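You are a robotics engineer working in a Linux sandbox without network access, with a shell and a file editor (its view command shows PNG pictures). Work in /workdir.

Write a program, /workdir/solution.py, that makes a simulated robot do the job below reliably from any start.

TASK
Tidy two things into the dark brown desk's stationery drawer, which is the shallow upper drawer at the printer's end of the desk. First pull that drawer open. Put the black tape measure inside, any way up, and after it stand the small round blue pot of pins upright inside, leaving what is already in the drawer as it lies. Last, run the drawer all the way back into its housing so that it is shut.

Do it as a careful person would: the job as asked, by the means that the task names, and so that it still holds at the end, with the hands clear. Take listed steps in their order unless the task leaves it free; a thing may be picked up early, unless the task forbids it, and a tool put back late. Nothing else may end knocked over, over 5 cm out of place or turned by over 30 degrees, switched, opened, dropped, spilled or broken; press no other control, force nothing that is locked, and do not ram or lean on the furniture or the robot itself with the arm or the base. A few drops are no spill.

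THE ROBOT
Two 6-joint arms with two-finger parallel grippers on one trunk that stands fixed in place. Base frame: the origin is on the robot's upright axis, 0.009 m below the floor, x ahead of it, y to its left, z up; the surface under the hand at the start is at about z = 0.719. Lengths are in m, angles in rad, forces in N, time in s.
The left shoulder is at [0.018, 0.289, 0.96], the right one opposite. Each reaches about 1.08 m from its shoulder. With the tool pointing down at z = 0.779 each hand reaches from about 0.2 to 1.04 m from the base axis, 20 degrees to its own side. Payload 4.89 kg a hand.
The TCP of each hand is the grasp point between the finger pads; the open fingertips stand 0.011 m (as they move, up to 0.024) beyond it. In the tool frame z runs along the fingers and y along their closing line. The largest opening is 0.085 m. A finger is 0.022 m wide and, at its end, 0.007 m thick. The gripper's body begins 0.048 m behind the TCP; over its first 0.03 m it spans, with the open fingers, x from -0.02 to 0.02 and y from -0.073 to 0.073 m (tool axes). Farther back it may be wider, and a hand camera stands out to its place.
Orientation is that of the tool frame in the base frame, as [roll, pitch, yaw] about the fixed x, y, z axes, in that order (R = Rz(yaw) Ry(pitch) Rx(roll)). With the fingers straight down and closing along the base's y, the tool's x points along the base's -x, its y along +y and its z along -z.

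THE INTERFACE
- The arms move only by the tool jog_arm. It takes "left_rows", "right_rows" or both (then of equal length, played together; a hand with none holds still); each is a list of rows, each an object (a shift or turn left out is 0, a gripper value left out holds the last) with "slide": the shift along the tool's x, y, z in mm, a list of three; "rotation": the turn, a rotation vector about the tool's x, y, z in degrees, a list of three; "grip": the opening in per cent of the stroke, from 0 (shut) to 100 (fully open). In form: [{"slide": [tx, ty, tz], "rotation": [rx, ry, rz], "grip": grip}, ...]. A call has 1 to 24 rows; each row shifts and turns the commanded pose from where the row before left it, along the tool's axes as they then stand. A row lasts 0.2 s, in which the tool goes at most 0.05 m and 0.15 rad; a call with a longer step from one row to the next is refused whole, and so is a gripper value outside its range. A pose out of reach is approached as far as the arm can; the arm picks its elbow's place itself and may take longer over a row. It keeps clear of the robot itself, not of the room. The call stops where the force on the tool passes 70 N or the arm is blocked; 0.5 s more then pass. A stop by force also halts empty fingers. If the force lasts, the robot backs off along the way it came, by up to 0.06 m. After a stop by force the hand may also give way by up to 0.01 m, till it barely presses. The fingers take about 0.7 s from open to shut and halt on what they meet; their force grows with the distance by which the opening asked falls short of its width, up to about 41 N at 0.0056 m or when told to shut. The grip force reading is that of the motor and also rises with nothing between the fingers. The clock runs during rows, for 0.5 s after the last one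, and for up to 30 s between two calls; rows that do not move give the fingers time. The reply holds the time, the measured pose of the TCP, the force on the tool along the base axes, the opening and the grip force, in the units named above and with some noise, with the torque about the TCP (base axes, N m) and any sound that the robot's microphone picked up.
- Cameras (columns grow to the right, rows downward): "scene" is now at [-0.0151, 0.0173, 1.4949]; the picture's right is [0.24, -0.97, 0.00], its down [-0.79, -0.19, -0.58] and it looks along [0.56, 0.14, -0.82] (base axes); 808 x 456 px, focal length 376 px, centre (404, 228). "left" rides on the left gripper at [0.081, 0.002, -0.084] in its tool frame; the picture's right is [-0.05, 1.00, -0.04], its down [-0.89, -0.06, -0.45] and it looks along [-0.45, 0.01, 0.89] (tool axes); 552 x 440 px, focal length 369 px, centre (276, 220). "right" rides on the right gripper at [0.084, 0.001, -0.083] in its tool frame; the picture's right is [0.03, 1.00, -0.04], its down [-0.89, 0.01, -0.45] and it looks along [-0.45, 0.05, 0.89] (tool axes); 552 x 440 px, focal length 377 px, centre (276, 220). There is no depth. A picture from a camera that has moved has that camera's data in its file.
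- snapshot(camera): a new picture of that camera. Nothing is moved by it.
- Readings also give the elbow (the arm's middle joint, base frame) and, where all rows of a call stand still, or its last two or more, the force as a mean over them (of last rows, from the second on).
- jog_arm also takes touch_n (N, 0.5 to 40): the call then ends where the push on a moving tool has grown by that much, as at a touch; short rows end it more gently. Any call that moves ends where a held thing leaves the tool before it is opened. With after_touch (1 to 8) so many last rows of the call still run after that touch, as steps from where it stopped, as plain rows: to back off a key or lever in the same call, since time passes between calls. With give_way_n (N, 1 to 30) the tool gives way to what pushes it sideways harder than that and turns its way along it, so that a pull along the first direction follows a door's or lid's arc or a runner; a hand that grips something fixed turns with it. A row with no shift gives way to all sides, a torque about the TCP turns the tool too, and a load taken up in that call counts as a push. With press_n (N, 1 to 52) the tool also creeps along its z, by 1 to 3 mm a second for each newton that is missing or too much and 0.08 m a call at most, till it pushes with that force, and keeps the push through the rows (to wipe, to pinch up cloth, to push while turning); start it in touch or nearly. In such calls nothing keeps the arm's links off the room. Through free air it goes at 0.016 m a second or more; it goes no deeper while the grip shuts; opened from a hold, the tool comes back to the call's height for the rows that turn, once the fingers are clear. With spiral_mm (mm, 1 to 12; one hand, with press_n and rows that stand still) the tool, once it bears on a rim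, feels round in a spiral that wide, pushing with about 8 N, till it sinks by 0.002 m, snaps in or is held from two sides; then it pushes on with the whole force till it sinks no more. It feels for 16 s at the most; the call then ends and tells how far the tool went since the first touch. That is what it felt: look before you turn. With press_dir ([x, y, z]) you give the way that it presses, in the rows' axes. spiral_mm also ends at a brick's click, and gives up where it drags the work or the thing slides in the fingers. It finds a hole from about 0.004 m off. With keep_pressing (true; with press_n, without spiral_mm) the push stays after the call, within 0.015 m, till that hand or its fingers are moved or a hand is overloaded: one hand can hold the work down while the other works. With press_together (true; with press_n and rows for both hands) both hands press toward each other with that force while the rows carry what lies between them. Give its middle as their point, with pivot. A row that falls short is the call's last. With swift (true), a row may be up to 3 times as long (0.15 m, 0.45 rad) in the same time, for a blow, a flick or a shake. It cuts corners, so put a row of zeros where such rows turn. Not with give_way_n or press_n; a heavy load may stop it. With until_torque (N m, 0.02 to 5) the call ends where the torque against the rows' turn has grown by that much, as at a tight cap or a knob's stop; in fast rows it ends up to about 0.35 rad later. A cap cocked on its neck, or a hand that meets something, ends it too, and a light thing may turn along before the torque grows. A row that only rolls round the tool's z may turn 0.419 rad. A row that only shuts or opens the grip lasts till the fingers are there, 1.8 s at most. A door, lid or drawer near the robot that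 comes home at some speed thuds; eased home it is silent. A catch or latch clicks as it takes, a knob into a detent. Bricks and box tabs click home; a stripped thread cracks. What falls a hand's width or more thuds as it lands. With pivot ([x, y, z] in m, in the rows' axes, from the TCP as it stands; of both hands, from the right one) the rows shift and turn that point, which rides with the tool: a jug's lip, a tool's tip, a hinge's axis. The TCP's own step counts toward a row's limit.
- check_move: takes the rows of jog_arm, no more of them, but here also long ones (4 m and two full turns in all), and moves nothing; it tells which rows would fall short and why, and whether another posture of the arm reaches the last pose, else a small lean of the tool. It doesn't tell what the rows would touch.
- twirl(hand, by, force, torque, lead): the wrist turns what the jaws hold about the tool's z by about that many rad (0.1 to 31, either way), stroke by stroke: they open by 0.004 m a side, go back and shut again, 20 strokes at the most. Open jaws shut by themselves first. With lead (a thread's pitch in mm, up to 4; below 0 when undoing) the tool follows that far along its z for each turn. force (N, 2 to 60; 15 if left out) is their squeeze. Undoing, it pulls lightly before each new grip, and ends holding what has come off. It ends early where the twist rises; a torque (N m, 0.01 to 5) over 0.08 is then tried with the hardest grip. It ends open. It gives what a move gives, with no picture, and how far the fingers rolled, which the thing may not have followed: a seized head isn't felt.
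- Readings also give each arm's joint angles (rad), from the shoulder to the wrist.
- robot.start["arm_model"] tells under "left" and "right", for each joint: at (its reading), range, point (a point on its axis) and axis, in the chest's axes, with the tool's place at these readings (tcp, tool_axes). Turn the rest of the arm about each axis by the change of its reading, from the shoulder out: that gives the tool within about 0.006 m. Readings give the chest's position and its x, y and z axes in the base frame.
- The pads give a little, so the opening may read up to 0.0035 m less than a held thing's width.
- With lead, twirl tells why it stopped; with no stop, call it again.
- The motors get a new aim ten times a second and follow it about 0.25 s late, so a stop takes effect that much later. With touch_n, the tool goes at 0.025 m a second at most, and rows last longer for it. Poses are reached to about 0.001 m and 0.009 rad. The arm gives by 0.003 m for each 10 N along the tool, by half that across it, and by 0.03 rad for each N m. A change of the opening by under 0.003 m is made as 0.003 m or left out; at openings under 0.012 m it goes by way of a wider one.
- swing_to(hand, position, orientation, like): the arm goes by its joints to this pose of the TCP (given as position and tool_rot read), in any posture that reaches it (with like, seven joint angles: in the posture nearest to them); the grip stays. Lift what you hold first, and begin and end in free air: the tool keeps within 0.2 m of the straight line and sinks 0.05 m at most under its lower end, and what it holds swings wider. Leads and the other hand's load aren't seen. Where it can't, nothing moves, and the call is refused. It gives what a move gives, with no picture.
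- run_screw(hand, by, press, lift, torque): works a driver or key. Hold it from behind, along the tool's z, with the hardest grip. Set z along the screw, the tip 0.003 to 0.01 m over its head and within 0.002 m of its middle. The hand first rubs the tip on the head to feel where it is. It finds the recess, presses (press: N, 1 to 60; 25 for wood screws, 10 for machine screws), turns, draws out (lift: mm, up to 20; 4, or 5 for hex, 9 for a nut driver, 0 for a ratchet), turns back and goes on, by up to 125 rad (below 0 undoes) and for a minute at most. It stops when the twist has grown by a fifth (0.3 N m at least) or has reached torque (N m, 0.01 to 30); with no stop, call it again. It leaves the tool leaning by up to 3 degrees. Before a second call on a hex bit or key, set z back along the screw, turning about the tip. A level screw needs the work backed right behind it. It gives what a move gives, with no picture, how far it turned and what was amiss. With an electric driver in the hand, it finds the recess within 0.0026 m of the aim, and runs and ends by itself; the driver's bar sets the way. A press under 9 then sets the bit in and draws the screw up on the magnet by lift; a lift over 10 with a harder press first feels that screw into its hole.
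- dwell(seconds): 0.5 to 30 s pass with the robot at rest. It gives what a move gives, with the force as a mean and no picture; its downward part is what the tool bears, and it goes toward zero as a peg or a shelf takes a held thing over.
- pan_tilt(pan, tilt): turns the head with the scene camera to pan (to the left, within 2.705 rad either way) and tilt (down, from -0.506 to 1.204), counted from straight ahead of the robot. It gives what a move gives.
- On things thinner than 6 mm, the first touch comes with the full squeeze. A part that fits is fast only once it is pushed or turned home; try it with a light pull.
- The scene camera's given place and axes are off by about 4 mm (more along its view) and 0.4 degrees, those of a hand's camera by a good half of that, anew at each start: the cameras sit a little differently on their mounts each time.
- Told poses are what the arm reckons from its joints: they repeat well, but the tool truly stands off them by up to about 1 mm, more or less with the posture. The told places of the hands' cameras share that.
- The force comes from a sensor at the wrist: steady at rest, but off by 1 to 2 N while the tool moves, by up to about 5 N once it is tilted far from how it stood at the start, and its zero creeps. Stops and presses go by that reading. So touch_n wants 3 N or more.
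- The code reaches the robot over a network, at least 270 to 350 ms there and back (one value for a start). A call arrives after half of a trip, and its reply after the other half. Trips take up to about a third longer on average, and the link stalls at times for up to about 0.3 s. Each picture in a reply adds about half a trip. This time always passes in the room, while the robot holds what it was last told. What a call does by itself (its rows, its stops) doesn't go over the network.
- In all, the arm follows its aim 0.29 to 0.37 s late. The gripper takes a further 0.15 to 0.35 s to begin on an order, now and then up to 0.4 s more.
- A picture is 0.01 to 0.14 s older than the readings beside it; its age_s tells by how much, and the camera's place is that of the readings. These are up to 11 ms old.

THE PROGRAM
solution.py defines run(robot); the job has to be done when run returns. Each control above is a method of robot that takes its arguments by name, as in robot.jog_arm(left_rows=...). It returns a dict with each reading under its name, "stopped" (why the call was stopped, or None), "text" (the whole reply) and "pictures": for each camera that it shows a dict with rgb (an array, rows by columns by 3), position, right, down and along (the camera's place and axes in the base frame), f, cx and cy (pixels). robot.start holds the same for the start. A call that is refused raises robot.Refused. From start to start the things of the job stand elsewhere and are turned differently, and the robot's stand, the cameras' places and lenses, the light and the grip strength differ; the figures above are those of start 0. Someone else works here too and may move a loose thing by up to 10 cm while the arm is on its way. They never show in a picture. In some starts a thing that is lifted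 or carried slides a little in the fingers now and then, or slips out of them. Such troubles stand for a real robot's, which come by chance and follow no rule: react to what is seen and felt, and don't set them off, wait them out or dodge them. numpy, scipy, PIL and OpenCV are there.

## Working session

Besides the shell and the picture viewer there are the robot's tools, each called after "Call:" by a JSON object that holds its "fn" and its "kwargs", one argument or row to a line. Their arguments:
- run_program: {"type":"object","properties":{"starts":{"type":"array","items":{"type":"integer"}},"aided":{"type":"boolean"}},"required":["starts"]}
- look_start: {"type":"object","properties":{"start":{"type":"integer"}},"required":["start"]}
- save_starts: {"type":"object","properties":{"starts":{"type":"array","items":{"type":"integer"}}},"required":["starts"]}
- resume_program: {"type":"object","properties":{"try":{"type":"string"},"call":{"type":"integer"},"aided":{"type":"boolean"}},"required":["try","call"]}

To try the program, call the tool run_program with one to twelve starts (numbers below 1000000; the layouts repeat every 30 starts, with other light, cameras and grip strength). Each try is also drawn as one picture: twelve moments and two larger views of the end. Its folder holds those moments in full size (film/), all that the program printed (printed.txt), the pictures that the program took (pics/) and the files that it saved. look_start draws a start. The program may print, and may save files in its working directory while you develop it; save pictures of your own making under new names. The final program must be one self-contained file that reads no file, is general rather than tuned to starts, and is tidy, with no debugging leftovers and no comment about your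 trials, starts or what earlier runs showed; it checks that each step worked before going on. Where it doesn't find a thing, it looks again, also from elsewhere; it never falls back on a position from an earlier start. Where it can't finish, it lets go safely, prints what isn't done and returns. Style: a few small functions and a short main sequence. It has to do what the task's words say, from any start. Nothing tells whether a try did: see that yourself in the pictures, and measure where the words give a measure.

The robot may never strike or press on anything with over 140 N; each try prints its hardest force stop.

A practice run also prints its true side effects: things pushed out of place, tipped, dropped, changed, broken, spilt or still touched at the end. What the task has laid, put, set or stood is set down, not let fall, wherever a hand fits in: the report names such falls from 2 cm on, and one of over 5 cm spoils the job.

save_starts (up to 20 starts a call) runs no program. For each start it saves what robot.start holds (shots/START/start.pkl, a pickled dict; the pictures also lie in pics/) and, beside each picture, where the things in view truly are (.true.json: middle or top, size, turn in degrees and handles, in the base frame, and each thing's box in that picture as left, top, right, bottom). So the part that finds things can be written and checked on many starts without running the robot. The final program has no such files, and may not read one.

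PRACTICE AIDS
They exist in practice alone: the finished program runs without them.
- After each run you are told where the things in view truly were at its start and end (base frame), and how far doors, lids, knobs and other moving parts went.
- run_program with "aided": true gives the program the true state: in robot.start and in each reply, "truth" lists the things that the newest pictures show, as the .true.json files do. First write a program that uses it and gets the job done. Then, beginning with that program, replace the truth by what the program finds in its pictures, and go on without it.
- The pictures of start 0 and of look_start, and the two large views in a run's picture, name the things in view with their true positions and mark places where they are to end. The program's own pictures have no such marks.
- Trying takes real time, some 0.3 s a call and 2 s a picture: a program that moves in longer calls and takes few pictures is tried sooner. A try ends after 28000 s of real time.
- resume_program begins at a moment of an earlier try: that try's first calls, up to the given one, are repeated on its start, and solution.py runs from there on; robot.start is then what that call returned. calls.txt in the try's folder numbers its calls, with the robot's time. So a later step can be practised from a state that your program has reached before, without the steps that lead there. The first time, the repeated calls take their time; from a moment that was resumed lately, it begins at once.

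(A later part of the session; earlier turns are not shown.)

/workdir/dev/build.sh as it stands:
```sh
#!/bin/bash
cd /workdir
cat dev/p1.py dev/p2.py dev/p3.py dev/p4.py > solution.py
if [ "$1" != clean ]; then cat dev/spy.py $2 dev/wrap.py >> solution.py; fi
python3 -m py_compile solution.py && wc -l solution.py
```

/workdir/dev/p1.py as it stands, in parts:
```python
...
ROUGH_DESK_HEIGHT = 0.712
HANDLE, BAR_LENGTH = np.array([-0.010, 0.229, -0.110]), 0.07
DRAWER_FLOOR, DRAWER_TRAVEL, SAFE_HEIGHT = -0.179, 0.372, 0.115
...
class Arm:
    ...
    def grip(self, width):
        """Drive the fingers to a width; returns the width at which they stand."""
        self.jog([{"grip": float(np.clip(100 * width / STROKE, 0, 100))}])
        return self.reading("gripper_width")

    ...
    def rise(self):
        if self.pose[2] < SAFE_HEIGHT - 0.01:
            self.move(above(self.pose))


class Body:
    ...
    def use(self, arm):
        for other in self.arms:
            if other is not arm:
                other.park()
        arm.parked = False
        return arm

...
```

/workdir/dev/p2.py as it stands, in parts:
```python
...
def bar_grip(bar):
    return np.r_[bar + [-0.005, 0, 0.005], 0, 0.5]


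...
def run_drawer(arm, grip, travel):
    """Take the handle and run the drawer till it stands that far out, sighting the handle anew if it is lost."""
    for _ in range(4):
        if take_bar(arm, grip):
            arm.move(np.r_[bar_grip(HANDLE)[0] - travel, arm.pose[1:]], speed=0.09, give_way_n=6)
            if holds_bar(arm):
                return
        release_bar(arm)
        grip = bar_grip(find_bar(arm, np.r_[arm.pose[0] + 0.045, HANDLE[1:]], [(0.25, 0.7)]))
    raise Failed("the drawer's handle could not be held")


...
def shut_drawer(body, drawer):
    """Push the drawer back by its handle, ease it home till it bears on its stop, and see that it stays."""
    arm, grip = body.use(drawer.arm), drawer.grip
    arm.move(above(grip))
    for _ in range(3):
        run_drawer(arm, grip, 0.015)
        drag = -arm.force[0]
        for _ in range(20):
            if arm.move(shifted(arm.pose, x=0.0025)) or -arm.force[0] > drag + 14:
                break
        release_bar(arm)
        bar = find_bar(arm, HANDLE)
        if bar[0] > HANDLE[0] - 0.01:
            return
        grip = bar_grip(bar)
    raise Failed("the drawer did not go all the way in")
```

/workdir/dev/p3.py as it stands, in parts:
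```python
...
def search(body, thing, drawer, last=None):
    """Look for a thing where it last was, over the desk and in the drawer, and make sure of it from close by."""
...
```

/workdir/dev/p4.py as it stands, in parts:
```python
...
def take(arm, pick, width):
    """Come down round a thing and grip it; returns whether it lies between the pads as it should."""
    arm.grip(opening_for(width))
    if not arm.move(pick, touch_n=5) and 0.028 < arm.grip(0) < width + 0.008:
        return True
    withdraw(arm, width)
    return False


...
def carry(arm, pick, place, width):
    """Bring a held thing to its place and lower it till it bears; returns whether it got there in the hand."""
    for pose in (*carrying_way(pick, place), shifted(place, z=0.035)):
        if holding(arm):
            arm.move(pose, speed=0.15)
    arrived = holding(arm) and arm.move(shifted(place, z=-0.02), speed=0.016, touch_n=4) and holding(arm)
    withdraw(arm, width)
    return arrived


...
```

```bash
cd /workdir && cut -c1-190 runs/013_start0/log.txt | grep -v snap
```

```text
  4.7 r move<park<park 19 p[0.4373, -0.3758, 1.4298] F[-0.8, -0.1, -0.1] w0.0852 g0.1  
  9.5 l move<park<park 19 p[0.3851, 0.2234, 1.4305] F[-0.2, 0.2, -0.1] w0.0852 g0.1  
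  11.8 r look_round<find_desk 0 p[0.4374, -0.3758, 1.4299] F[-1.0, -0.1, -0.4] w0.0852 g0.1  
## rough [ 0.526 -0.24  -0.838] 0 err [-0.049  0.029 -0.007 -5.291]
  17.4 r move<look_down_at<find_desk 18 p[0.7306, -0.2342, 1.0785] F[-0.3, -0.9, -0.5] w0.0852 g0.0  
## rough [ 0.101 -0.234  0.209] 0 err [ 0.03  -0.213 -0.007  6.709]
## exact [ 0.05  -0.029  0.096] 0.87 err [-0.001 -0.004 -0.007  0.233]
  19.7 r move<look_down_at<find_desk 2 p[0.7427, -0.2687, 1.0794] F[0.1, 0.3, -0.8] w0.0852 g0.0  
## rough [ 0.024 -0.087  0.157] 0 err [ 0.023 -0.091 -0.007  9.233]
## exact [-0.     0.001 -0.002] 0.94 err [-0.002 -0.003 -0.007  0.107]
  24.1 r move<find_bar<open_drawer 13 p[0.6306, -0.0708, 0.8399] F[-0.3, 0.1, -0.5] w0.0852 g0.0  
  27.6 r move<find_bar<open_drawer 10 p[0.6225, -0.0618, 0.6753] F[-1.1, -0.2, 1.3] w0.0852 g0.0  
## bar [ 2.037 -0.821  6.195] 0.79
  29.8 r move<take_bar<run_drawer 3 p[0.6723, -0.109, 0.6382] F[-0.7, 0.6, 0.8] w0.0852 g0.1  
  31.9 r move<take_bar<run_drawer 2 p[0.6835, -0.1191, 0.613] F[-0.9, 1.2, 1.1] w0.0852 g0.1  
  34.4 r grip<take_bar<run_drawer 1 p[0.6861, -0.1139, 0.6161] F[9.6, 13.3, 0.5] w0.0699 g40.9  
  40.1 r move<run_drawer<open_drawer 24 p[0.4612, 0.0948, 0.6173] F[12.8, -6.6, -3.7] w0.0696 g40.7  
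  42.7 r move<run_drawer<open_drawer 8 p[0.419, 0.1336, 0.618] F[10.2, -11.1, 0.5] w0.0696 g40.7  
  44.7 r grip<release_bar<open_drawer 1 p[0.4187, 0.1335, 0.6181] F[-0.3, 0.0, 0.1] w0.0849 g0.0  
  46.0 r move<release_bar<open_drawer 2 p[0.4067, 0.1458, 0.6529] F[-0.4, 0.2, 0.5] w0.0849 g0.0  
  48.4 r move<rise<look_down_at 7 p[0.4063, 0.1458, 0.8331] F[-0.8, 0.6, 0.6] w0.0849 g0.1  
  52.1 r move<look_down_at<open_drawer 13 p[0.5882, -0.1276, 0.8762] F[0.0, -0.2, -0.6] w0.0849 g0.1  
  54.9 r move<look_down_at<open_drawer 6 p[0.6845, -0.0243, 0.876] F[-0.2, -0.1, -1.0] w0.0849 g0.0  
  59.5 r move<look_down_at<search 15 p[0.8639, -0.3068, 1.0552] F[-0.2, -0.8, -0.2] w0.0849 g0.0  
## spot tape measure desk (0.91, 0, array([0.335, 0.386, 1.194])) true [0.337 0.386 0.035] yaw 27.0 tilt 1 err [-1.312 -0.217]
  63.1 r move<look_down_at<search 10 p[1.021, -0.2648, 0.8849] F[-0.5, -0.6, 0.1] w0.0852 g0.1  
## spot tape measure desk (0.85, 0, array([0.335, 0.387, 1.183])) true [0.337 0.386 0.035] yaw 27.0 tilt 1 err [-1.372  0.728]
  68.3 r move<put_away 5 p[1.0432, -0.2408, 0.834] F[-1.0, -0.5, 0.5] w0.0849 g0.0  
## spot tape measure desk (0.85, 0, array([0.335, 0.388, 1.177])) true [0.337 0.386 0.035] yaw 27.0 tilt 1 err [-1.049  2.105]
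  70.6 r grip<take<put_away 1 p[1.0431, -0.241, 0.834] F[-0.8, -0.5, 0.5] w0.0627 g0.0  
  74.7 r move<take<put_away 3 p[1.0432, -0.2397, 0.7551] F[-0.6, -0.4, 0.7] w0.0627 g0.0  
  76.9 r grip<take<put_away 1 p[1.0431, -0.2395, 0.7551] F[-1.9, -0.7, 0.9] w0.0321 g40.7  
## take True right [ 0.334  0.383  0.037 -1.959 -0.5  ] 0.035
  78.6 r move<carry<put_away 4 p[1.0427, -0.2408, 0.8328] F[-0.5, -0.6, -1.8] w0.0321 g40.6  
  83.2 r move<carry<put_away 18 p[0.7177, -0.2589, 0.8313] F[-0.3, -1.3, -2.8] w0.0321 g40.9  
  87.8 r move<carry<put_away 18 p[0.5527, -0.1069, 0.8342] F[0.3, -0.1, -2.7] w0.0321 g41.0  
  91.2 r move<carry<put_away 12 p[0.5509, -0.1076, 0.6108] F[-0.4, 0.5, -3.3] w0.0321 g40.5  
  95.5 r move<carry<put_away 24 p[0.5512, -0.1073, 0.576] F[0.2, -0.5, -2.8] w0.0321 g41.2 stopped in row 18 (right hand): the force on the tool changed by as much as was asked; the commande
  97.3 r grip<withdraw<carry 1 p[0.5512, -0.1073, 0.5761] F[0.1, -0.3, -0.2] w0.0633 g0.0  
  99.5 r move<withdraw<carry 6 p[0.5519, -0.1075, 0.6364] F[-0.4, -0.5, -1.2] w0.0633 g0.0  
  102.1 r move<rise<withdraw 8 p[0.553, -0.1073, 0.8329] F[-0.5, 0.1, -1.0] w0.0633 g0.1  
  103.7 r grip<withdraw<carry 1 p[0.553, -0.1073, 0.8328] F[-0.6, 0.2, -1.0] w0.0852 g0.1  
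## carry True [ 0.334  0.383  0.037 -1.959 -0.5  ] [-0.118  0.149 -0.142  0.785 -0.5  ] 0.035
  106.5 r move<look_down_at<search 9 p[0.59, -0.1065, 1.0558] F[-0.8, -0.2, -0.9] w0.0852 g0.1  
## spot tape measure drawer (0.75, 0, array([-0.12 ,  0.141,  0.827])) true [-0.122  0.146 -0.144] yaw -178.0 tilt 1 err [ 1.166 -4.921]
  109.7 r move<look_down_at<search 7 p[0.5819, -0.1103, 0.8861] F[-0.3, 0.2, -0.8] w0.0852 g0.2  
## spot tape measure drawer (0.81, 0, array([-0.119,  0.141,  0.842])) true [-0.122  0.146 -0.144] yaw -178.0 tilt 1 err [ 2.207 -4.167]
  115.5 r move<look_down_at<search 20 p[0.8621, -0.3065, 1.0555] F[-0.5, -0.3, -0.6] w0.0852 g0.1  
## spot pot of pins desk (0.88, 0, array([0.113, 0.273, 5.37 ])) true [0.117 0.274 0.024] yaw -60.0 tilt 0 err [-4.07  -0.915]
  118.8 r move<look_down_at<search 8 p[0.807, -0.2075, 0.8867] F[-0.2, -0.8, 0.4] w0.0852 g0.0  
## spot pot of pins desk (0.94, 0, array([0.114, 0.272, 5.331])) true [0.117 0.274 0.024] yaw -60.0 tilt 0 err [-2.407 -1.1  ]
  122.6 r move<put_away 6 p[0.8069, -0.1728, 0.8332] F[-1.1, 0.2, 0.2] w0.0852 g0.0  
## spot pot of pins desk (0.68, 0, array([0.084, 0.175, 5.315])) true [0.086 0.178 0.024] yaw -55.0 tilt 0 err [-2.257 -2.835]
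  126.3 r move<look_down_at<search 9 p[0.8083, -0.2089, 1.0559] F[-0.2, -0.6, -0.4] w0.0852 g0.0  
## spot pot of pins desk (0.86, 0, array([0.084, 0.176, 5.341])) true [0.086 0.178 0.024] yaw -55.0 tilt 0 err [-2.481 -1.664]
  129.6 r move<look_down_at<search 8 p[0.7206, -0.2598, 0.8862] F[0.1, -0.9, -0.1] w0.0852 g0.0  
## spot pot of pins desk (0.95, 0, array([0.084, 0.177, 5.266])) true [0.086 0.178 0.024] yaw -55.0 tilt 0 err [-2.55  -0.677]
  133.4 r move<put_away 6 p[0.7198, -0.2228, 0.8328] F[-0.6, -0.2, -0.8] w0.0852 g0.0  
## spot pot of pins desk (0.91, 0, array([0.085, 0.176, 5.461])) true [0.086 0.178 0.024] yaw -55.0 tilt 0 err [-1.727 -1.372]
  135.8 r grip<take<put_away 1 p[0.7198, -0.2228, 0.8328] F[-0.7, -0.5, -0.6] w0.0684 g0.1  
  140.2 r move<take<put_away 4 p[0.7201, -0.2236, 0.7481] F[-0.8, 0.4, 0.2] w0.0684 g0.2  
  142.6 r grip<take<put_away 1 p[0.72, -0.2234, 0.7481] F[-1.2, 0.5, 0.0] w0.0396 g40.3  
## take True right [ 0.084  0.177  0.03  -0.756  0.   ] 0.04
  144.6 r move<carry<put_away 5 p[0.7195, -0.2225, 0.834] F[-0.5, -0.2, -0.8] w0.0396 g40.1  
  147.0 r move<carry<put_away 7 p[0.7854, -0.1005, 0.8324] F[-0.5, 0.0, -1.7] w0.0396 g40.1  
  149.4 r move<carry<put_away 7 p[0.6928, -0.0165, 0.8328] F[-1.0, -0.2, -0.3] w0.0396 g40.4  
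  152.8 r move<carry<put_away 12 p[0.693, -0.0169, 0.6054] F[-0.5, 0.0, -0.5] w0.0396 g40.1  
  157.3 r move<carry<put_away 24 p[0.6931, -0.0163, 0.5691] F[-0.5, 0.1, 0.6] w0.0396 g40.2 stopped in row 19 (right hand): the force on the tool changed by as much as was asked; the command
  158.9 r grip<withdraw<carry 1 p[0.693, -0.0164, 0.5691] F[-0.7, -0.2, -0.3] w0.0684 g0.1  
  161.1 r move<withdraw<carry 6 p[0.6921, -0.0175, 0.6287] F[-0.5, -0.4, -0.2] w0.0684 g0.0  
  163.7 r move<rise<withdraw 8 p[0.6931, -0.0169, 0.8342] F[-0.4, 0.2, -0.4] w0.0684 g0.0  
  165.3 r grip<withdraw<carry 1 p[0.6931, -0.0169, 0.834] F[-0.2, 0.2, -0.2] w0.0852 g0.0  
## carry True [ 0.084  0.177  0.03  -0.756  0.   ] [-0.076  0.311 -0.149 -0.524  0.   ] 0.04
  168.2 r move<look_down_at<search 9 p[0.7037, -0.0509, 1.056] F[-0.7, -0.8, -0.3] w0.0852 g0.1  
## spot pot of pins drawer (0.84, 0, array([-0.079,  0.309,  5.313])) true [-0.075  0.311 -0.155] yaw -43.0 tilt 0 err [-3.787 -1.577]
  171.5 r move<look_down_at<search 7 p[0.7004, -0.0499, 0.8857] F[-0.4, -0.5, -0.6] w0.0852 g0.1  
## spot pot of pins drawer (0.89, 0, array([-0.078,  0.309,  5.357])) true [-0.075  0.311 -0.155] yaw -43.0 tilt 0 err [-2.706 -1.587]
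  176.4 r move<shut_drawer 15 p[0.4197, 0.1351, 0.8314] F[-0.8, -0.2, 0.6] w0.0852 g0.1  
  179.0 r move<take_bar<run_drawer 8 p[0.4081, 0.1437, 0.644] F[-0.6, 0.3, 0.7] w0.0852 g0.1  
  181.2 r move<take_bar<run_drawer 2 p[0.419, 0.1336, 0.6173] F[-1.4, -0.1, 1.0] w0.0852 g0.1  
  183.7 r grip<take_bar<run_drawer 1 p[0.4186, 0.134, 0.6184] F[-1.8, 0.9, 1.5] w0.0696 g39.9  
  189.4 r move<run_drawer<shut_drawer 24 p[0.6429, -0.0747, 0.6196] F[-15.3, 11.7, 5.0] w0.0687 g36.7  
  191.6 r move<run_drawer<shut_drawer 6 p[0.6698, -0.0993, 0.6202] F[-15.2, 10.1, 3.4] w0.0684 g35.5  
  192.8 r move<shut_drawer 1 p[0.6717, -0.1011, 0.6206] F[-15.7, 11.0, 7.5] w0.0684 g34.4  
  194.0 r move<shut_drawer 1 p[0.6734, -0.1026, 0.6208] F[-16.4, 10.3, 7.3] w0.0684 g34.3  
  195.2 r move<shut_drawer 1 p[0.6753, -0.1043, 0.6209] F[-16.9, 9.5, 6.9] w0.0681 g33.7  
  196.3 r move<shut_drawer 1 p[0.6775, -0.1065, 0.6209] F[-15.7, 11.3, 5.3] w0.0681 g32.9  
  197.5 r move<shut_drawer 1 p[0.6794, -0.1077, 0.6211] F[-15.7, 11.5, 5.3] w0.0681 g33.1  
  199.5 r move<shut_drawer 1 p[0.6813, -0.1098, 0.6214] F[-15.0, 12.4, 6.6] w0.0675 g39.9  
  200.7 r move<shut_drawer 1 p[0.6817, -0.1102, 0.6214] F[-19.1, 14.9, 9.3] w0.0675 g39.6  
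  201.8 r move<shut_drawer 1 p[0.6817, -0.1103, 0.6216] F[-24.3, 19.1, 9.2] w0.0675 g39.3  
  203.0 r move<shut_drawer 1 p[0.6819, -0.1103, 0.6218] F[-29.9, 21.1, 10.1] w0.0675 g39.5  
  206.2 r grip<release_bar<shut_drawer 1 p[0.6794, -0.11, 0.6254] F[-1.2, 0.1, 0.3] w0.0852 g0.0  
  207.6 r move<release_bar<shut_drawer 2 p[0.6828, -0.111, 0.6539] F[-0.5, 0.1, 0.0] w0.0852 g0.1  
  210.3 r move<find_bar<shut_drawer 8 p[0.6308, -0.0705, 0.8469] F[-0.1, 0.3, -0.6] w0.0852 g0.0  
  213.7 r move<find_bar<shut_drawer 10 p[0.6219, -0.0613, 0.6814] F[-1.0, 0.0, 1.5] w0.0852 g0.1  
## bar [ 2.347 -0.528  0.23 ] 0.8
Done: both things are in the drawer, and it is shut.
```

View /workdir/runs/013_start0/film.png

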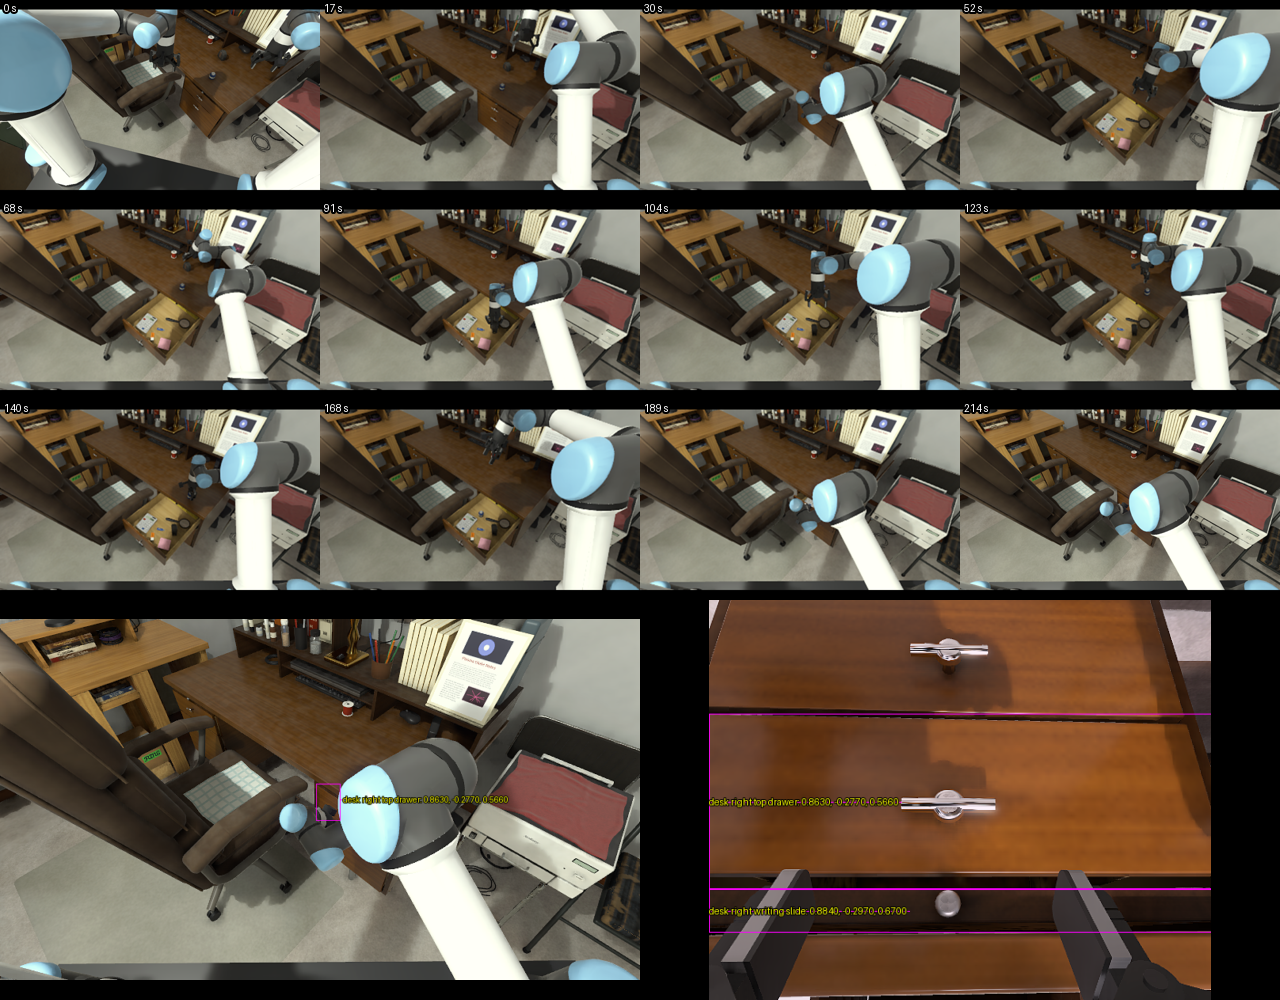

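```bash
cd /workdir && python3 - <<'E'
p=open('dev/p1.py').read()
p=p.replace("np.array([-0.010, 0.229, -0.110])","np.array([-0.009, 0.230, -0.110])")
open('dev/p1.py','w').write(p)
p=open('dev/p2.py').read()
p=p.replace("bar + [-0.005, 0, 0.005]","bar + [-0.001, 0, 0.001]").replace("speed=0.09, give_way_n=6","speed=0.12, give_way_n=6")
p=p.replace("arm, grip = body.use(drawer.arm), drawer.grip","arm, grip = body.use(drawer.arm), bar_grip(np.r_[drawer.grip[:2] + [0.005, 0], HANDLE[2]])")
p=p.replace("""        if bar[0] > HANDLE[0] - 0.01:
            return
""","""        if bar[0] > HANDLE[0] - 0.01:
            arm.rise()
            return
""")
open('dev/p2.py','w').write(p)
p=open('dev/p4.py').read()
p=p.replace("0.028 < arm.grip(0)","0.027 < arm.grip(0)").replace("speed=0.016, touch_n=4","speed=0.019, touch_n=5")
open('dev/p4.py','w').write(p)
E
cat > dev/rep.py <<'E'
import sys,glob,re,numpy as np
for d in sorted(glob.glob('/workdir/runs/'+sys.argv[1]+'*'),key=lambda d:(d.split('_start')[0],int(d.split('start')[-1]))):
    L=open(d+'/log.txt').read().split('\n'); out=[]
    n=lambda s:[float(v) for v in re.findall(r'-?\d+\.\d*',s)]
    r=[l for l in L if l.startswith('## rough')][0]; ex=[n(l)[3] for l in L if l.startswith('## exact')]; e0=[n(l)[:3] for l in L if l.startswith('## exact')][0]
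    out.append(f"corr{np.round(e0,2)} ex{ex}"); out.append('bar'+str([(round(n(l)[0]),n(l)[-1]) for l in L if l.startswith('## bar')]))
    W=[(n(l.split(' w')[1])[:2],np.linalg.norm(n(l.split('F[')[1])[:3])) for l in L if ' move<run_drawer' in l or (' move<shut_drawer 1 ' in l)]
    if W: out.append(f"w{min(w[0][0] for w in W):.4f} g{max(w[0][1] for w in W):.0f} F{W[0][1]:.0f}/{max(w[1] for w in W):.0f}")
    out.append('tb%d'%sum(' move<take_bar' in l for l in L))
    s=''
    for l in L:
        if l.startswith('## spot'):
            m=re.search(r'(desk|drawer) (None|\((\d\.\d+), (\d))',l); s+=' '+('T' if 'tape' in l else 'P')+('d' if m[1]=='drawer' else '')+(m[3][1:]+('L' if m[4]=='1' else '') if m[3] else '-')
        if l.startswith('## take'): v=n(l); s+=f" [{l.split()[2][0]} {l.split()[3][0]} l{v[-2]} w{v[-1]:.3f}]"
        if l.startswith('## carry'): s+=f" <{l.split()[2][0]}>"
    print(d.split('/')[-1],*out); print('   ',s)
    for l in L:
        if 'stopped' in l and not('move<carry' in l and 'as much as was asked' in l): print('    !',re.sub(r' +',' ',l)[:230])
    if not L[-2].startswith('Done'): print('    !!',L[-2])
E
dev/build.sh
```

```text
869 solution.py
```

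Call:
{"fn": "run_program", "kwargs": {
  "starts": [2,75,35,33,17,88],
  "aided": true
}}

```text
start 2: the program ran to its end; ended at 293 s after 132 calls; force stops 0; side effects: none; picture: runs/014_start2/film.png
truly, at the start (base frame, m): desk right top drawer middle [0.84, -0.398, 0.56], slid to 0.0 (shut 0.0, open 0.38); tape measure middle [1.006, -0.464, 0.747], turned -85.0 degrees; pot of pins middle [0.884, -0.317, 0.736], turned -99.0 degrees
truly, at the end (base frame, m): desk right top drawer middle [0.84, -0.398, 0.56], slid to -0.0 (shut 0.0, open 0.38); tape measure middle [0.959, -0.387, 0.568], turned -35.0 degrees; pot of pins middle [0.779, -0.454, 0.557], turned -100.0 degrees; sticky notes middle [0.699, -0.387, 0.539], turned -101.0 degrees; wire spool middle [0.996, -0.266, 0.738], turned -51.0 degrees; desk right writing slide middle [0.859, -0.421, 0.664], slid to 0.0 (shut 0.0, open 0.3); calculator middle [0.876, -0.278, 0.544], turned -142.0 degrees
truly, parts that move: desk right top drawer slides from 0 (shut) to 380 (open) mm: 0 at the start, 0 to 364.2 on the way, -0 at the end; desk right writing slide slides from 0 (shut) to 300 (open) mm: 0 at the start, 0 to 0 on the way, 0 at the end; desk right file drawer slides from 0 (shut) to 400 (open) mm: 0 at the start, 0 to 0 on the way, 0 at the end; stapler arm turns from 0 (shut) to 9 (open) degrees: -0 at the start, -0 to -0 on the way, -0 at the end
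Done: both things are in the drawer, and it is shut. take:0r take:1r carry:0 take:1r carry:1 take:1r carry:1 32 pics

start 75: the program ran to its end; ended at 69 s after 33 calls; force stops 0; side effects: none; picture: runs/014_start75/film.png
truly, at the start (base frame, m): desk right top drawer middle [0.79, -0.267, 0.552], slid to 0.0 (shut 0.0, open 0.38); tape measure middle [1.02, -0.037, 0.739], turned 91.0 degrees; pot of pins middle [0.718, -0.337, 0.728], turned -104.0 degrees; copy holder middle [0.944, -0.544, 1.009], turned -134.0 degrees; desk right writing slide middle [0.812, -0.288, 0.656], slid to 0.0 (shut 0.0, open 0.3); office chair seat middle [0.648, 0.585, 0.739], turned to -0.0 degrees (shut 0.0, open 360.0); stapler arm middle [1.029, -0.567, 0.746], turned to -0.0 degrees (shut 0.0, open 9.0); stapler middle [1.031, -0.567, 0.721], turned -164.0 degrees; wire spool middle [0.968, 0.06, 0.73], turned -44.0 degrees
truly, at the end (base frame, m): desk right top drawer middle [0.526, -0.016, 0.552], slid to 0.3642 (shut 0.0, open 0.38); tape measure middle [1.02, -0.037, 0.739], turned 91.0 degrees; inside of the desk right top drawer top [0.567, -0.055, 0.526], turned -134.0 degrees; pot of pins middle [0.718, -0.337, 0.728], turned -104.0 degrees; wire spool middle [0.968, 0.06, 0.73], turned -44.0 degrees; felt pen middle [1.187, -0.244, 0.955], turned 136.0 degrees; felt pen middle [1.178, -0.286, 0.957], turned -164.0 degrees; felt pen middle [1.229, -0.233, 0.957], turned 77.0 degrees; pen cup middle [1.219, -0.274, 0.905], turned -44.0 degrees; felt pen middle [1.209, -0.316, 0.957], turned -103.0 degrees; felt pen middle [1.26, -0.262, 0.957], turned 16.0 degrees; desk right writing slide middle [0.812, -0.288, 0.656],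 slid to 0.0 (shut 0.0, open 0.3); felt pen middle [1.251, -0.304, 0.956], turned -44.0 degrees; computer mouse middle [1.135, -0.384, 0.724], turned -109.0 degrees; desk lamp middle [1.378, -0.136, 1.065], turned -134.0 degrees; keyboard middle [1.405, -0.078, 0.718], turned -134.0 degrees
truly, parts that move: desk right top drawer slides from 0 (shut) to 380 (open) mm: 0 at the start, 0 to 364.2 on the way, 364.2 at the end; desk right writing slide slides from 0 (shut) to 300 (open) mm: 0 at the start, 0 to 0 on the way, 0 at the end; office chair seat turns from 0 (shut) to 360 (open) degrees: -0 at the start, -0 to -0 on the way, -0 at the end; stapler arm turns from 0 (shut) to 9 (open) degrees: -0 at the start, -0 to -0 on the way, -0 at the end; desk right file drawer slides from 0 (shut) to 400 (open) mm: 0 at the start, 0 to 0 on the way, 0 at the end
  69.3 l grip<let_go 1 p[0.4243, 0.3107, 1.4303] F[0.5, 0.4, -0.1] w0.0852 g0.0   12 pics

start 35: the program ran to its end; ended at 204 s after 91 calls; force stops 0; side effects: none; picture: runs/014_start35/film.png
truly, at the start (base frame, m): desk right top drawer middle [0.794, -0.325, 0.558], slid to 0.0 (shut 0.0, open 0.38); tape measure middle [1.049, -0.127, 0.744], turned 57.0 degrees; pot of pins middle [0.783, -0.245, 0.733], turned 62.0 degrees; desk right writing slide middle [0.813, -0.348, 0.662], slid to 0.0 (shut 0.0, open 0.3)
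truly, at the end (base frame, m): desk right top drawer middle [0.794, -0.325, 0.558], slid to -0.0 (shut 0.0, open 0.38); tape measure middle [0.794, -0.366, 0.565], turned 39.0 degrees; pot of pins middle [0.705, -0.399, 0.554], turned 55.0 degrees; sticky notes middle [0.641, -0.31, 0.537], turned -157.0 degrees; desk right writing slide middle [0.813, -0.348, 0.662], slid to 0.0 (shut 0.0, open 0.3); calculator middle [0.826, -0.204, 0.542], turned -141.0 degrees
truly, parts that move: desk right top drawer slides from 0 (shut) to 380 (open) mm: 0 at the start, 0 to 359.1 on the way, -0 at the end; desk right writing slide slides from 0 (shut) to 300 (open) mm: 0 at the start, 0 to 0 on the way, 0 at the end; desk right file drawer slides from 0 (shut) to 400 (open) mm: 0 at the start, 0 to 0 on the way, 0 at the end; stapler arm turns from 0 (shut) to 9 (open) degrees: -0 at the start, -0 to -0 on the way, -0 at the end; desk lamp power switch turns from 0 (shut) to 18 (open) degrees: -0 at the start, -0 to -0 on the way, -0 at the end
Done: both things are in the drawer, and it is shut. take:1r carry:1 take:1r carry:1 21 pics

start 33: the program ran to its end; ended at 208 s after 122 calls; force stops 0; side effects: none; picture: runs/014_start33/film.png
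truly, at the start (base frame, m): desk right top drawer middle [0.9, 0.252, 0.561], slid to 0.0 (shut 0.0, open 0.38); tape measure middle [1.036, 0.695, 0.748], turned -144.0 degrees; pot of pins middle [1.025, 0.401, 0.737], turned -44.0 degrees; office chair seat middle [0.272, 0.845, 0.748], turned to -0.0 degrees (shut 0.0, open 360.0)
truly, at the end (base frame, m): desk right top drawer middle [0.61, 0.284, 0.561], slid to 0.2921 (shut 0.0, open 0.38); tape measure middle [1.036, 0.695, 0.748], turned -144.0 degrees; inside of the desk right top drawer top [0.665, 0.278, 0.535], turned -96.0 degrees; pot of pins middle [1.025, 0.401, 0.737], turned -44.0 degrees; eraser middle [0.488, 0.288, 0.541], turned -55.0 degrees; sticky notes middle [0.485, 0.197, 0.54], turned -96.0 degrees; calculator middle [0.537, 0.394, 0.545], turned -100.0 degrees; usb stick middle [0.558, 0.269, 0.54], turned -79.0 degrees; desk right writing slide middle [0.93, 0.248, 0.665], slid to 0.0 (shut 0.0, open 0.3); ruler middle [0.852, 0.27, 0.537], turned -105.0 degrees
truly, parts that move: desk right top drawer slides from 0 (shut) to 380 (open) mm: 0 at the start, 0 to 292.1 on the way, 292.1 at the end; office chair seat turns from 0 (shut) to 360 (open) degrees: -0 at the start, -0 to -0 on the way, -0 at the end; desk right writing slide slides from 0 (shut) to 300 (open) mm: 0 at the start, 0 to 0 on the way, 0 at the end; desk right file drawer slides from 0 (shut) to 400 (open) mm: 0 at the start, 0 to 0 on the way, 0 at the end; desk lamp power switch turns from 0 (shut) to 18 (open) degrees: -0 at the start, -0 to -0 on the way, -0 at the end; stapler arm turns from 0 (shut) to 9 (open) degrees: -0 at the start, -0 to -0 on the way, -0 at the end
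  208.0 l grip<let_go 1 p[0.7713, 0.4314, 0.9445] F[-0.9, 0.3, 0.9] w0.0852 g0.1   take:0l take:0l take:0l 33 pics

start 17: the program ran to its end; ended at 303 s after 140 calls; force stops 1, the hardest at 70 N; side effects: none; picture: runs/014_start17/film.png
truly, at the start (base frame, m): desk right top drawer middle [0.742, -0.286, 0.563], slid to 0.0 (shut 0.0, open 0.38); tape measure middle [0.9, -0.38, 0.75], turned 96.0 degrees; pot of pins middle [1.037, -0.35, 0.739], turned -175.0 degrees; copy holder middle [0.682, -0.597, 1.02], turned -174.0 degrees; desk right writing slide middle [0.745, -0.316, 0.667], slid to 0.0 (shut 0.0, open 0.3)
truly, at the end (base frame, m): desk right top drawer middle [0.742, -0.286, 0.563], slid to 0.0001 (shut 0.0, open 0.38); desk right writing slide middle [0.745, -0.316, 0.667], slid to 0.0 (shut 0.0, open 0.3)
truly, parts that move: desk right top drawer slides from 0 (shut) to 380 (open) mm: 0 at the start, 0 to 368.1 on the way, 0.1 at the end; desk right writing slide slides from 0 (shut) to 300 (open) mm: 0 at the start, 0 to 0 on the way, 0 at the end; desk right file drawer slides from 0 (shut) to 400 (open) mm: 0 at the start, 0 to 0 on the way, 0 at the end
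Done: both things are in the drawer, and it is shut. take:1r carry:0 take:1r carry:0 take:1r carry:0 take:1r carry:1 take:1r carry:1 29 pics

start 88: the program ran to its end; ended at 257 s after 108 calls; force stops 1, the hardest at 76 N; side effects: none; picture: runs/014_start88/film.png
truly, at the start (base frame, m): desk right top drawer middle [0.743, -0.319, 0.564], slid to 0.0 (shut 0.0, open 0.38); tape measure middle [1.067, -0.329, 0.751], turned 72.0 degrees; pot of pins middle [0.752, -0.173, 0.74], turned 32.0 degrees; copy holder middle [0.672, -0.627, 1.021], turned -176.0 degrees; stapler arm middle [0.725, -0.595, 0.758], turned to -0.0 degrees (shut 0.0, open 9.0); desk right writing slide middle [0.745, -0.349, 0.668], slid to 0.0 (shut 0.0, open 0.3); stapler middle [0.726, -0.596, 0.733], turned 146.0 degrees
truly, at the end (base frame, m): desk right top drawer middle [0.743, -0.319, 0.564], slid to 0.0 (shut 0.0, open 0.38); desk right writing slide middle [0.745, -0.349, 0.668], slid to 0.0 (shut 0.0, open 0.3)
truly, parts that move: desk right top drawer slides from 0 (shut) to 380 (open) mm: 0 at the start, 0 to 367.5 on the way, 0 at the end; stapler arm turns from 0 (shut) to 9 (open) degrees: -0 at the start, -0 to -0 on the way, -0 at the end; desk right writing slide slides from 0 (shut) to 300 (open) mm: 0 at the start, 0 to 0 on the way, 0 at the end; desk right file drawer slides from 0 (shut) to 400 (open) mm: -0 at the start, -0 to -0 on the way, -0 at the end
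Done: both things are in the drawer, and it is shut. take:1r carry:1 take:1r carry:1 25 pics
```

```bash
cd /workdir; python3 dev/rep.py 014
```

```text
014_start2 corr[ 0.02 -0.    0.  ] ex[0.79] bar[(-2, 0.81), (-2, 0.81)] w0.0696 g23 F12/62 tb4
     T- T- Td- T.64 T.94 T.94 [F r l0.4 w0.047] T.69 T.88 T.87 [T r l-0.7 w0.041] <F> T.92 T.94 T.87 [T r l-0.7 w0.035] <T> Td.68 Td.9 P.88 P.94 P.72 [T r l0.0 w0.040] <T> Pd- P- P- Pd.7 Pd.83
    !  121.9 r move<carry<put_away 4 p[1.009, -0.4609, 0.8254] F[-0.3, 0.2, 0.8] w0.0 g18.4 stopped in row 4 (right hand): the held thing left the tool; the commanded pose is now the measured one 
014_start17 corr[ 0.02 -0.03  0.06] ex[0.88] bar[(2, 0.77), (2, 0.82)] w0.0691 g37 F11/18 tb4
     T.75 T.88 T.9 [T r l-0.4 w0.035] <F> T.86 T.88 T.88 [T r l-0.4 w0.035] <F> T.84 T.91 T.69 [T r l-0.2 w0.035] <F> T.86 T.92 T.68 [T r l0.0 w0.035] <T> Td.75 Td.8 P.84 P.9 P.9 [T r l-0.5 w0.040] <T> Pd.83 Pd.9
    !  92.5 r move<carry<put_away 4 p[0.8998, -0.3761, 0.8317] F[-0.6, 0.1, 0.9] w0.0 g29.5 stopped in row 4 (right hand): the held thing left the tool; the commanded pose is now the measured one 
    !  119.2 r move<carry<put_away 17 p[0.7845, -0.2807, 0.8327] F[-0.7, -0.7, 1.0] w0.0 g28.5 stopped in row 9 (right hand): the held thing left the tool; the commanded pose is now the measured one 
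    !  146.5 r move<carry<put_away 14 p[0.7491, -0.2367, 0.8321] F[-0.4, 0.2, 0.3] w0.0 g26.3 stopped in row 7 (right hand): the held thing left the tool; the commanded pose is now the measured one 
    !  290.5 l move<shut_drawer 1 p[0.7161, -0.0577, 0.6057] F[1.6, 4.9, -0.9] w0.0695 g37.0 stopped in row 1 (left hand): the force on the tool passed its limit at 70 N (the readings are from after the stop); the commanded pose is now 
014_start33 corr[ 0.09 -0.03  0.16] ex[0.82, 0.8] bar[(5, 0.78)] w0.0696 g39 F14/14 tb4
     T- T.9 T.89 T.89 [F l l0.5 w0.041] T.87 T.87 T.87 [F l l0.5 w0.041] T.74 T.74 T.74 [F l l0.5 w0.047] T- T- T- Td- T- T- T- T- T- T- Td- T- T- T-
    !  45.6 r move<take_bar<run_drawer 2 p[0.6717, 0.2764, 0.6074] F[1.2, 0.3, -1.4] w0.0852 g0.1 stopped in row 2 (right hand): the force on the tool changed by as much as was asked; the commanded pose now lies on the row's line, as fa
    !!   208.0 l grip<let_go 1 p[0.7713, 0.4314, 0.9445] F[-0.9, 0.3, 0.9] w0.0852 g0.1  
014_start35 corr[ 0.01 -0.02  0.05] ex[0.83] bar[(-6, 0.75), (-4, 0.77)] w0.0691 g27 F14/32 tb4
     T- T.9 T.89 T.94 [T r l-0.7 w0.041] <T> Td.78 Td.83 P.89 P.9 P.86 [T r l0.0 w0.040] <T> Pd.83 Pd.87
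014_start75 corr[ 0.05 -0.02  0.08] ex[0.86, 0.87] bar[(0, 0.83)] w0.0696 g41 F15/15 tb2
     T- T.91 T.94
    !!   69.3 l grip<let_go 1 p[0.4243, 0.3107, 1.4303] F[0.5, 0.4, -0.1] w0.0852 g0.0  
014_start88 corr[ 0.02 -0.01  0.08] ex[0.88] bar[(-2, 0.8), (-2, 0.82)] w0.0691 g37 F10/18 tb4
     T- T.91 T.88 T.85 [T r l-0.6 w0.070] <T> Td.8 Td.86 P- P- Pd- P- P.84 P.92 P.9 [T r l-0.3 w0.040] <T> Pd.83 Pd.88
    !  244.2 l move<shut_drawer 1 p[0.7254, -0.0912, 0.6075] F[1.7, -0.7, 1.1] w0.0697 g36.7 stopped in row 1 (left hand): the force on the tool passed its limit at 76 N (the readings are from after the stop); the commanded pose is now 
```

```bash
cd /workdir && grep -A3 "grip<take<" runs/014_start2/log.txt | cut -c1-150 | head -18; echo; grep "grip<take<\|## take\|## spot\|move<take<" runs/014_start33/log.txt | cut -c1-170| head -26; echo; grep "shut_drawer" runs/014_start88/log.txt | cut -c1-120 | sed -n 4,18p; grep "grip<take<\|## take" runs/014_start35/log.txt | cut -c1-150; ls runs/014_start33/pics | grep png | tr '\n' ' '
```

```text
  83.9 r grip<take<put_away 1 p[0.9856, -0.463, 0.8482] F[-0.3, -0.1, 0.4] w0.0752 g0.1  
  85.5 r move<take<put_away 13 p[0.985, -0.4632, 0.8381] F[-0.6, 0.2, 0.1] w0.0752 g0.1  
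  87.5 r grip<take<put_away 1 p[0.9844, -0.4626, 0.839] F[-0.7, 0.0, 0.1] w0.0 g18.8  
  89.6 r grip<withdraw<take 1 p[0.9844, -0.4626, 0.839] F[-0.5, 0.1, 0.2] w0.0756 g0.1  
  90.7 r move<withdraw<take 6 p[0.9837, -0.4626, 0.8396] F[0.0, 0.3, 0.7] w0.0756 g0.1  
  92.2 r grip<withdraw<take 1 p[0.9838, -0.4626, 0.8399] F[0.0, 0.0, 0.7] w0.0851 g0.0  
--
  114.5 r grip<take<put_away 1 p[1.0081, -0.4607, 0.8273] F[-0.3, 0.1, 1.2] w0.0693 g0.1  
  118.6 r move<take<put_away 3 p[1.008, -0.4607, 0.7475] F[-0.4, 0.0, 1.4] w0.0693 g0.0  
  120.3 r grip<take<put_away 1 p[1.0081, -0.4606, 0.748] F[-0.3, -0.8, 4.3] w0.0318 g22.4  
## take True right [ 0.379  0.318  0.036  2.77  -0.7  ] 0.041
  121.9 r move<carry<put_away 4 p[1.009, -0.4609, 0.8254] F[-0.3, 0.2, 0.8] w0.0 g18.4 stopped in row 4 (right hand): the held thing left the tool; th
  124.0 r grip<withdraw<carry 1 p[1.009, -0.4607, 0.8254] F[-0.2, 0.2, 0.6] w0.0696 g0.0  
--
  144.6 r grip<take<put_away 1 p[1.0122, -0.4572, 0.8262] F[-0.4, -0.3, 1.2] w0.0633 g0.0  
  148.6 r move<take<put_away 3 p[1.0124, -0.4574, 0.7479] F[-0.4, 0.1, 1.6] w0.0633 g0.1  
  150.3 r grip<take<put_away 1 p[1.0132, -0.4573, 0.7479] F[0.0, -0.1, 1.6] w0.0318 g23.0  
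## take True right [ 0.379  0.324  0.036  2.808 -0.7  ] 0.035

## spot tape measure desk None true [0.311 0.686 0.031] yaw -144.0 tilt 1 err 
## spot tape measure desk (0.9, 0, array([0.313, 0.686, 0.826])) true [0.311 0.686 0.031] yaw -144.0 tilt 1 err [ 2.33  -0.714]
## spot tape measure desk (0.89, 0, array([0.313, 0.685, 0.826])) true [0.311 0.686 0.031] yaw -144.0 tilt 1 err [ 2.326 -0.914]
## spot tape measure desk (0.89, 0, array([0.313, 0.685, 0.786])) true [0.311 0.686 0.031] yaw -144.0 tilt 1 err [ 2.727 -1.392]
  96.6 l grip<take<put_away 1 p[0.9181, 0.5361, 1.0529] F[-0.2, 1.2, -0.1] w0.0691 g0.2  
  98.1 l move<take<put_away 24 p[0.9181, 0.5361, 1.0529] F[-0.2, 1.2, -0.1] w0.0691 g0.0  
  99.2 l move<take<put_away 9 p[0.9181, 0.5361, 1.0529] F[-0.3, 1.2, 0.0] w0.0691 g0.1  
  101.3 l grip<take<put_away 1 p[0.9181, 0.5361, 1.0529] F[-0.1, 1.1, 0.0] w0.0 g28.8  
## take False left [0.31  0.683 0.037 0.626 0.5  ] 0.041
## spot tape measure desk (0.87, 0, array([0.312, 0.685, 0.826])) true [0.311 0.686 0.031] yaw -144.0 tilt 1 err [ 1.732 -1.445]
## spot tape measure desk (0.87, 0, array([0.313, 0.685, 0.827])) true [0.311 0.686 0.031] yaw -144.0 tilt 1 err [ 2.225 -0.74 ]
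## spot tape measure desk (0.87, 0, array([0.313, 0.685, 0.81 ])) true [0.311 0.686 0.031] yaw -144.0 tilt 1 err [ 2.141 -1.439]
  121.5 l grip<take<put_away 1 p[0.9042, 0.502, 1.0549] F[-0.4, 0.6, 0.0] w0.0691 g0.1  
  123.1 l move<take<put_away 24 p[0.9042, 0.502, 1.0549] F[-0.4, 0.9, -0.3] w0.0691 g0.0  
  124.2 l move<take<put_away 10 p[0.9042, 0.502, 1.0549] F[-0.3, 0.8, -0.4] w0.0691 g0.0  
  126.3 l grip<take<put_away 1 p[0.9042, 0.502, 1.0549] F[-0.3, 0.7, -0.4] w0.0 g23.9  
## take False left [0.31  0.683 0.037 0.627 0.5  ] 0.041
## spot tape measure desk (0.74, 0, array([0.313, 0.688, 0.899])) true [0.311 0.686 0.031] yaw -144.0 tilt 1 err [2.861 1.918]
## spot tape measure desk (0.74, 0, array([0.314, 0.689, 0.871])) true [0.311 0.686 0.031] yaw -144.0 tilt 1 err [3.057 2.711]
## spot tape measure desk (0.74, 0, array([0.313, 0.689, 0.865])) true [0.311 0.686 0.031] yaw -144.0 tilt 1 err [2.956 2.554]
  146.5 l grip<take<put_away 1 p[0.8911, 0.4687, 1.0548] F[0.6, -0.1, 1.0] w0.0749 g0.1  
  147.8 l move<take<put_away 24 p[0.8911, 0.4687, 1.0548] F[0.5, 0.0, 1.1] w0.0749 g0.1  
  148.9 l move<take<put_away 8 p[0.8911, 0.4687, 1.0548] F[0.4, 0.1, 1.0] w0.0749 g0.1  
  150.8 l grip<take<put_away 1 p[0.8911, 0.4687, 1.0548] F[0.5, 0.1, 1.0] w0.0 g31.4  
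## take False left [0.31  0.687 0.037 0.471 0.5  ] 0.047
## spot tape measure desk None true [0.311 0.686 0.031] yaw -144.0 tilt 1 err 

  231.5 l move<shut_drawer 1 p[0.7238, -0.0712, 0.6064] F[-3.6, 9.5, 0.4] w0.0697 g36.0  
  232.7 l move<shut_drawer 1 p[0.7239, -0.0736, 0.6055] F[-0.2, 9.5, 0.4] w0.0697 g35.7  
  233.9 l move<shut_drawer 1 p[0.724, -0.076, 0.6051] F[1.2, 9.8, 0.1] w0.0697 g35.8  
  235.1 l move<shut_drawer 1 p[0.7244, -0.0782, 0.6052] F[0.5, 9.3, -0.8] w0.0697 g36.3  
  236.3 l move<shut_drawer 1 p[0.7246, -0.0813, 0.605] F[1.3, 9.6, 0.1] w0.0697 g36.2  
  237.6 l move<shut_drawer 1 p[0.7248, -0.0839, 0.605] F[-3.1, 9.1, 0.5] w0.0697 g36.4  
  238.8 l move<shut_drawer 1 p[0.725, -0.0867, 0.6053] F[-0.8, 9.3, 0.0] w0.0697 g36.5  
  240.3 l move<shut_drawer 1 p[0.7252, -0.089, 0.6057] F[-0.1, 11.6, 0.6] w0.0697 g36.8  
  241.5 l move<shut_drawer 1 p[0.7251, -0.0906, 0.6059] F[-7.8, 16.5, 2.7] w0.0697 g37.2  
  242.7 l move<shut_drawer 1 p[0.7254, -0.0911, 0.6072] F[-5.6, 12.0, 2.9] w0.0691 g36.5  
  244.2 l move<shut_drawer 1 p[0.7254, -0.0912, 0.6075] F[1.7, -0.7, 1.1] w0.0697 g36.7 stopped in row 1 (left hand): th
  246.2 l grip<release_bar<shut_drawer 1 p[0.7254, -0.0912, 0.6075] F[2.5, -0.2, -0.5] w0.0848 g0.0  {'stops so far': '1
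  247.6 l move<release_bar<shut_drawer 2 p[0.7247, -0.0795, 0.6421] F[2.1, 0.1, -0.9] w0.0848 g0.0  {'stops so far': '1,
  250.5 l move<find_bar<shut_drawer 9 p[0.7201, -0.015, 0.8465] F[-0.2, 0.4, -0.1] w0.0848 g0.1  {'stops so far': '1, th
  snap 24 find_bar<shut_drawer 
  71.0 r grip<take<put_away 1 p[1.0445, -0.13, 0.8263] F[0.8, 1.6, 1.8] w0.0691 g0.0  
  77.6 r grip<take<put_away 1 p[1.0454, -0.1299, 0.7484] F[1.6, 2.9, 5.6] w0.0319 g26.3  
## take True right [ 0.223  0.55   0.036 -1.447 -0.7  ] 0.041
  123.5 r grip<take<put_away 1 p[0.7811, -0.2436, 0.827] F[0.6, -0.3, -0.1] w0.0684 g0.0  
  130.4 r grip<take<put_away 1 p[0.7813, -0.2434, 0.7414] F[0.1, -0.3, 0.1] w0.0401 g26.6  
## take True right [ 0.147  0.273  0.03  -1.456  0.   ] 0.04
000_left.png 000_right.png 000_scene.png 004_right.png 005_left.png 007_scene.png 010_left.png 012_left.png 019_right.png 022_right.png 036_right.png 039_right.png 044_right.png 053_left.png 057_left.png 061_left.png 073_left.png 077_left.png 081_left.png 093_left.png 096_left.png 100_left.png 112_left.png 115_left.png 119_left.png 122_left.png 126_left.png 128_left.png 130_left.png 132_left.png 135_left.png 137_left.png 139_left.png 141_left.png 144_left.png 146_left.png 
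```

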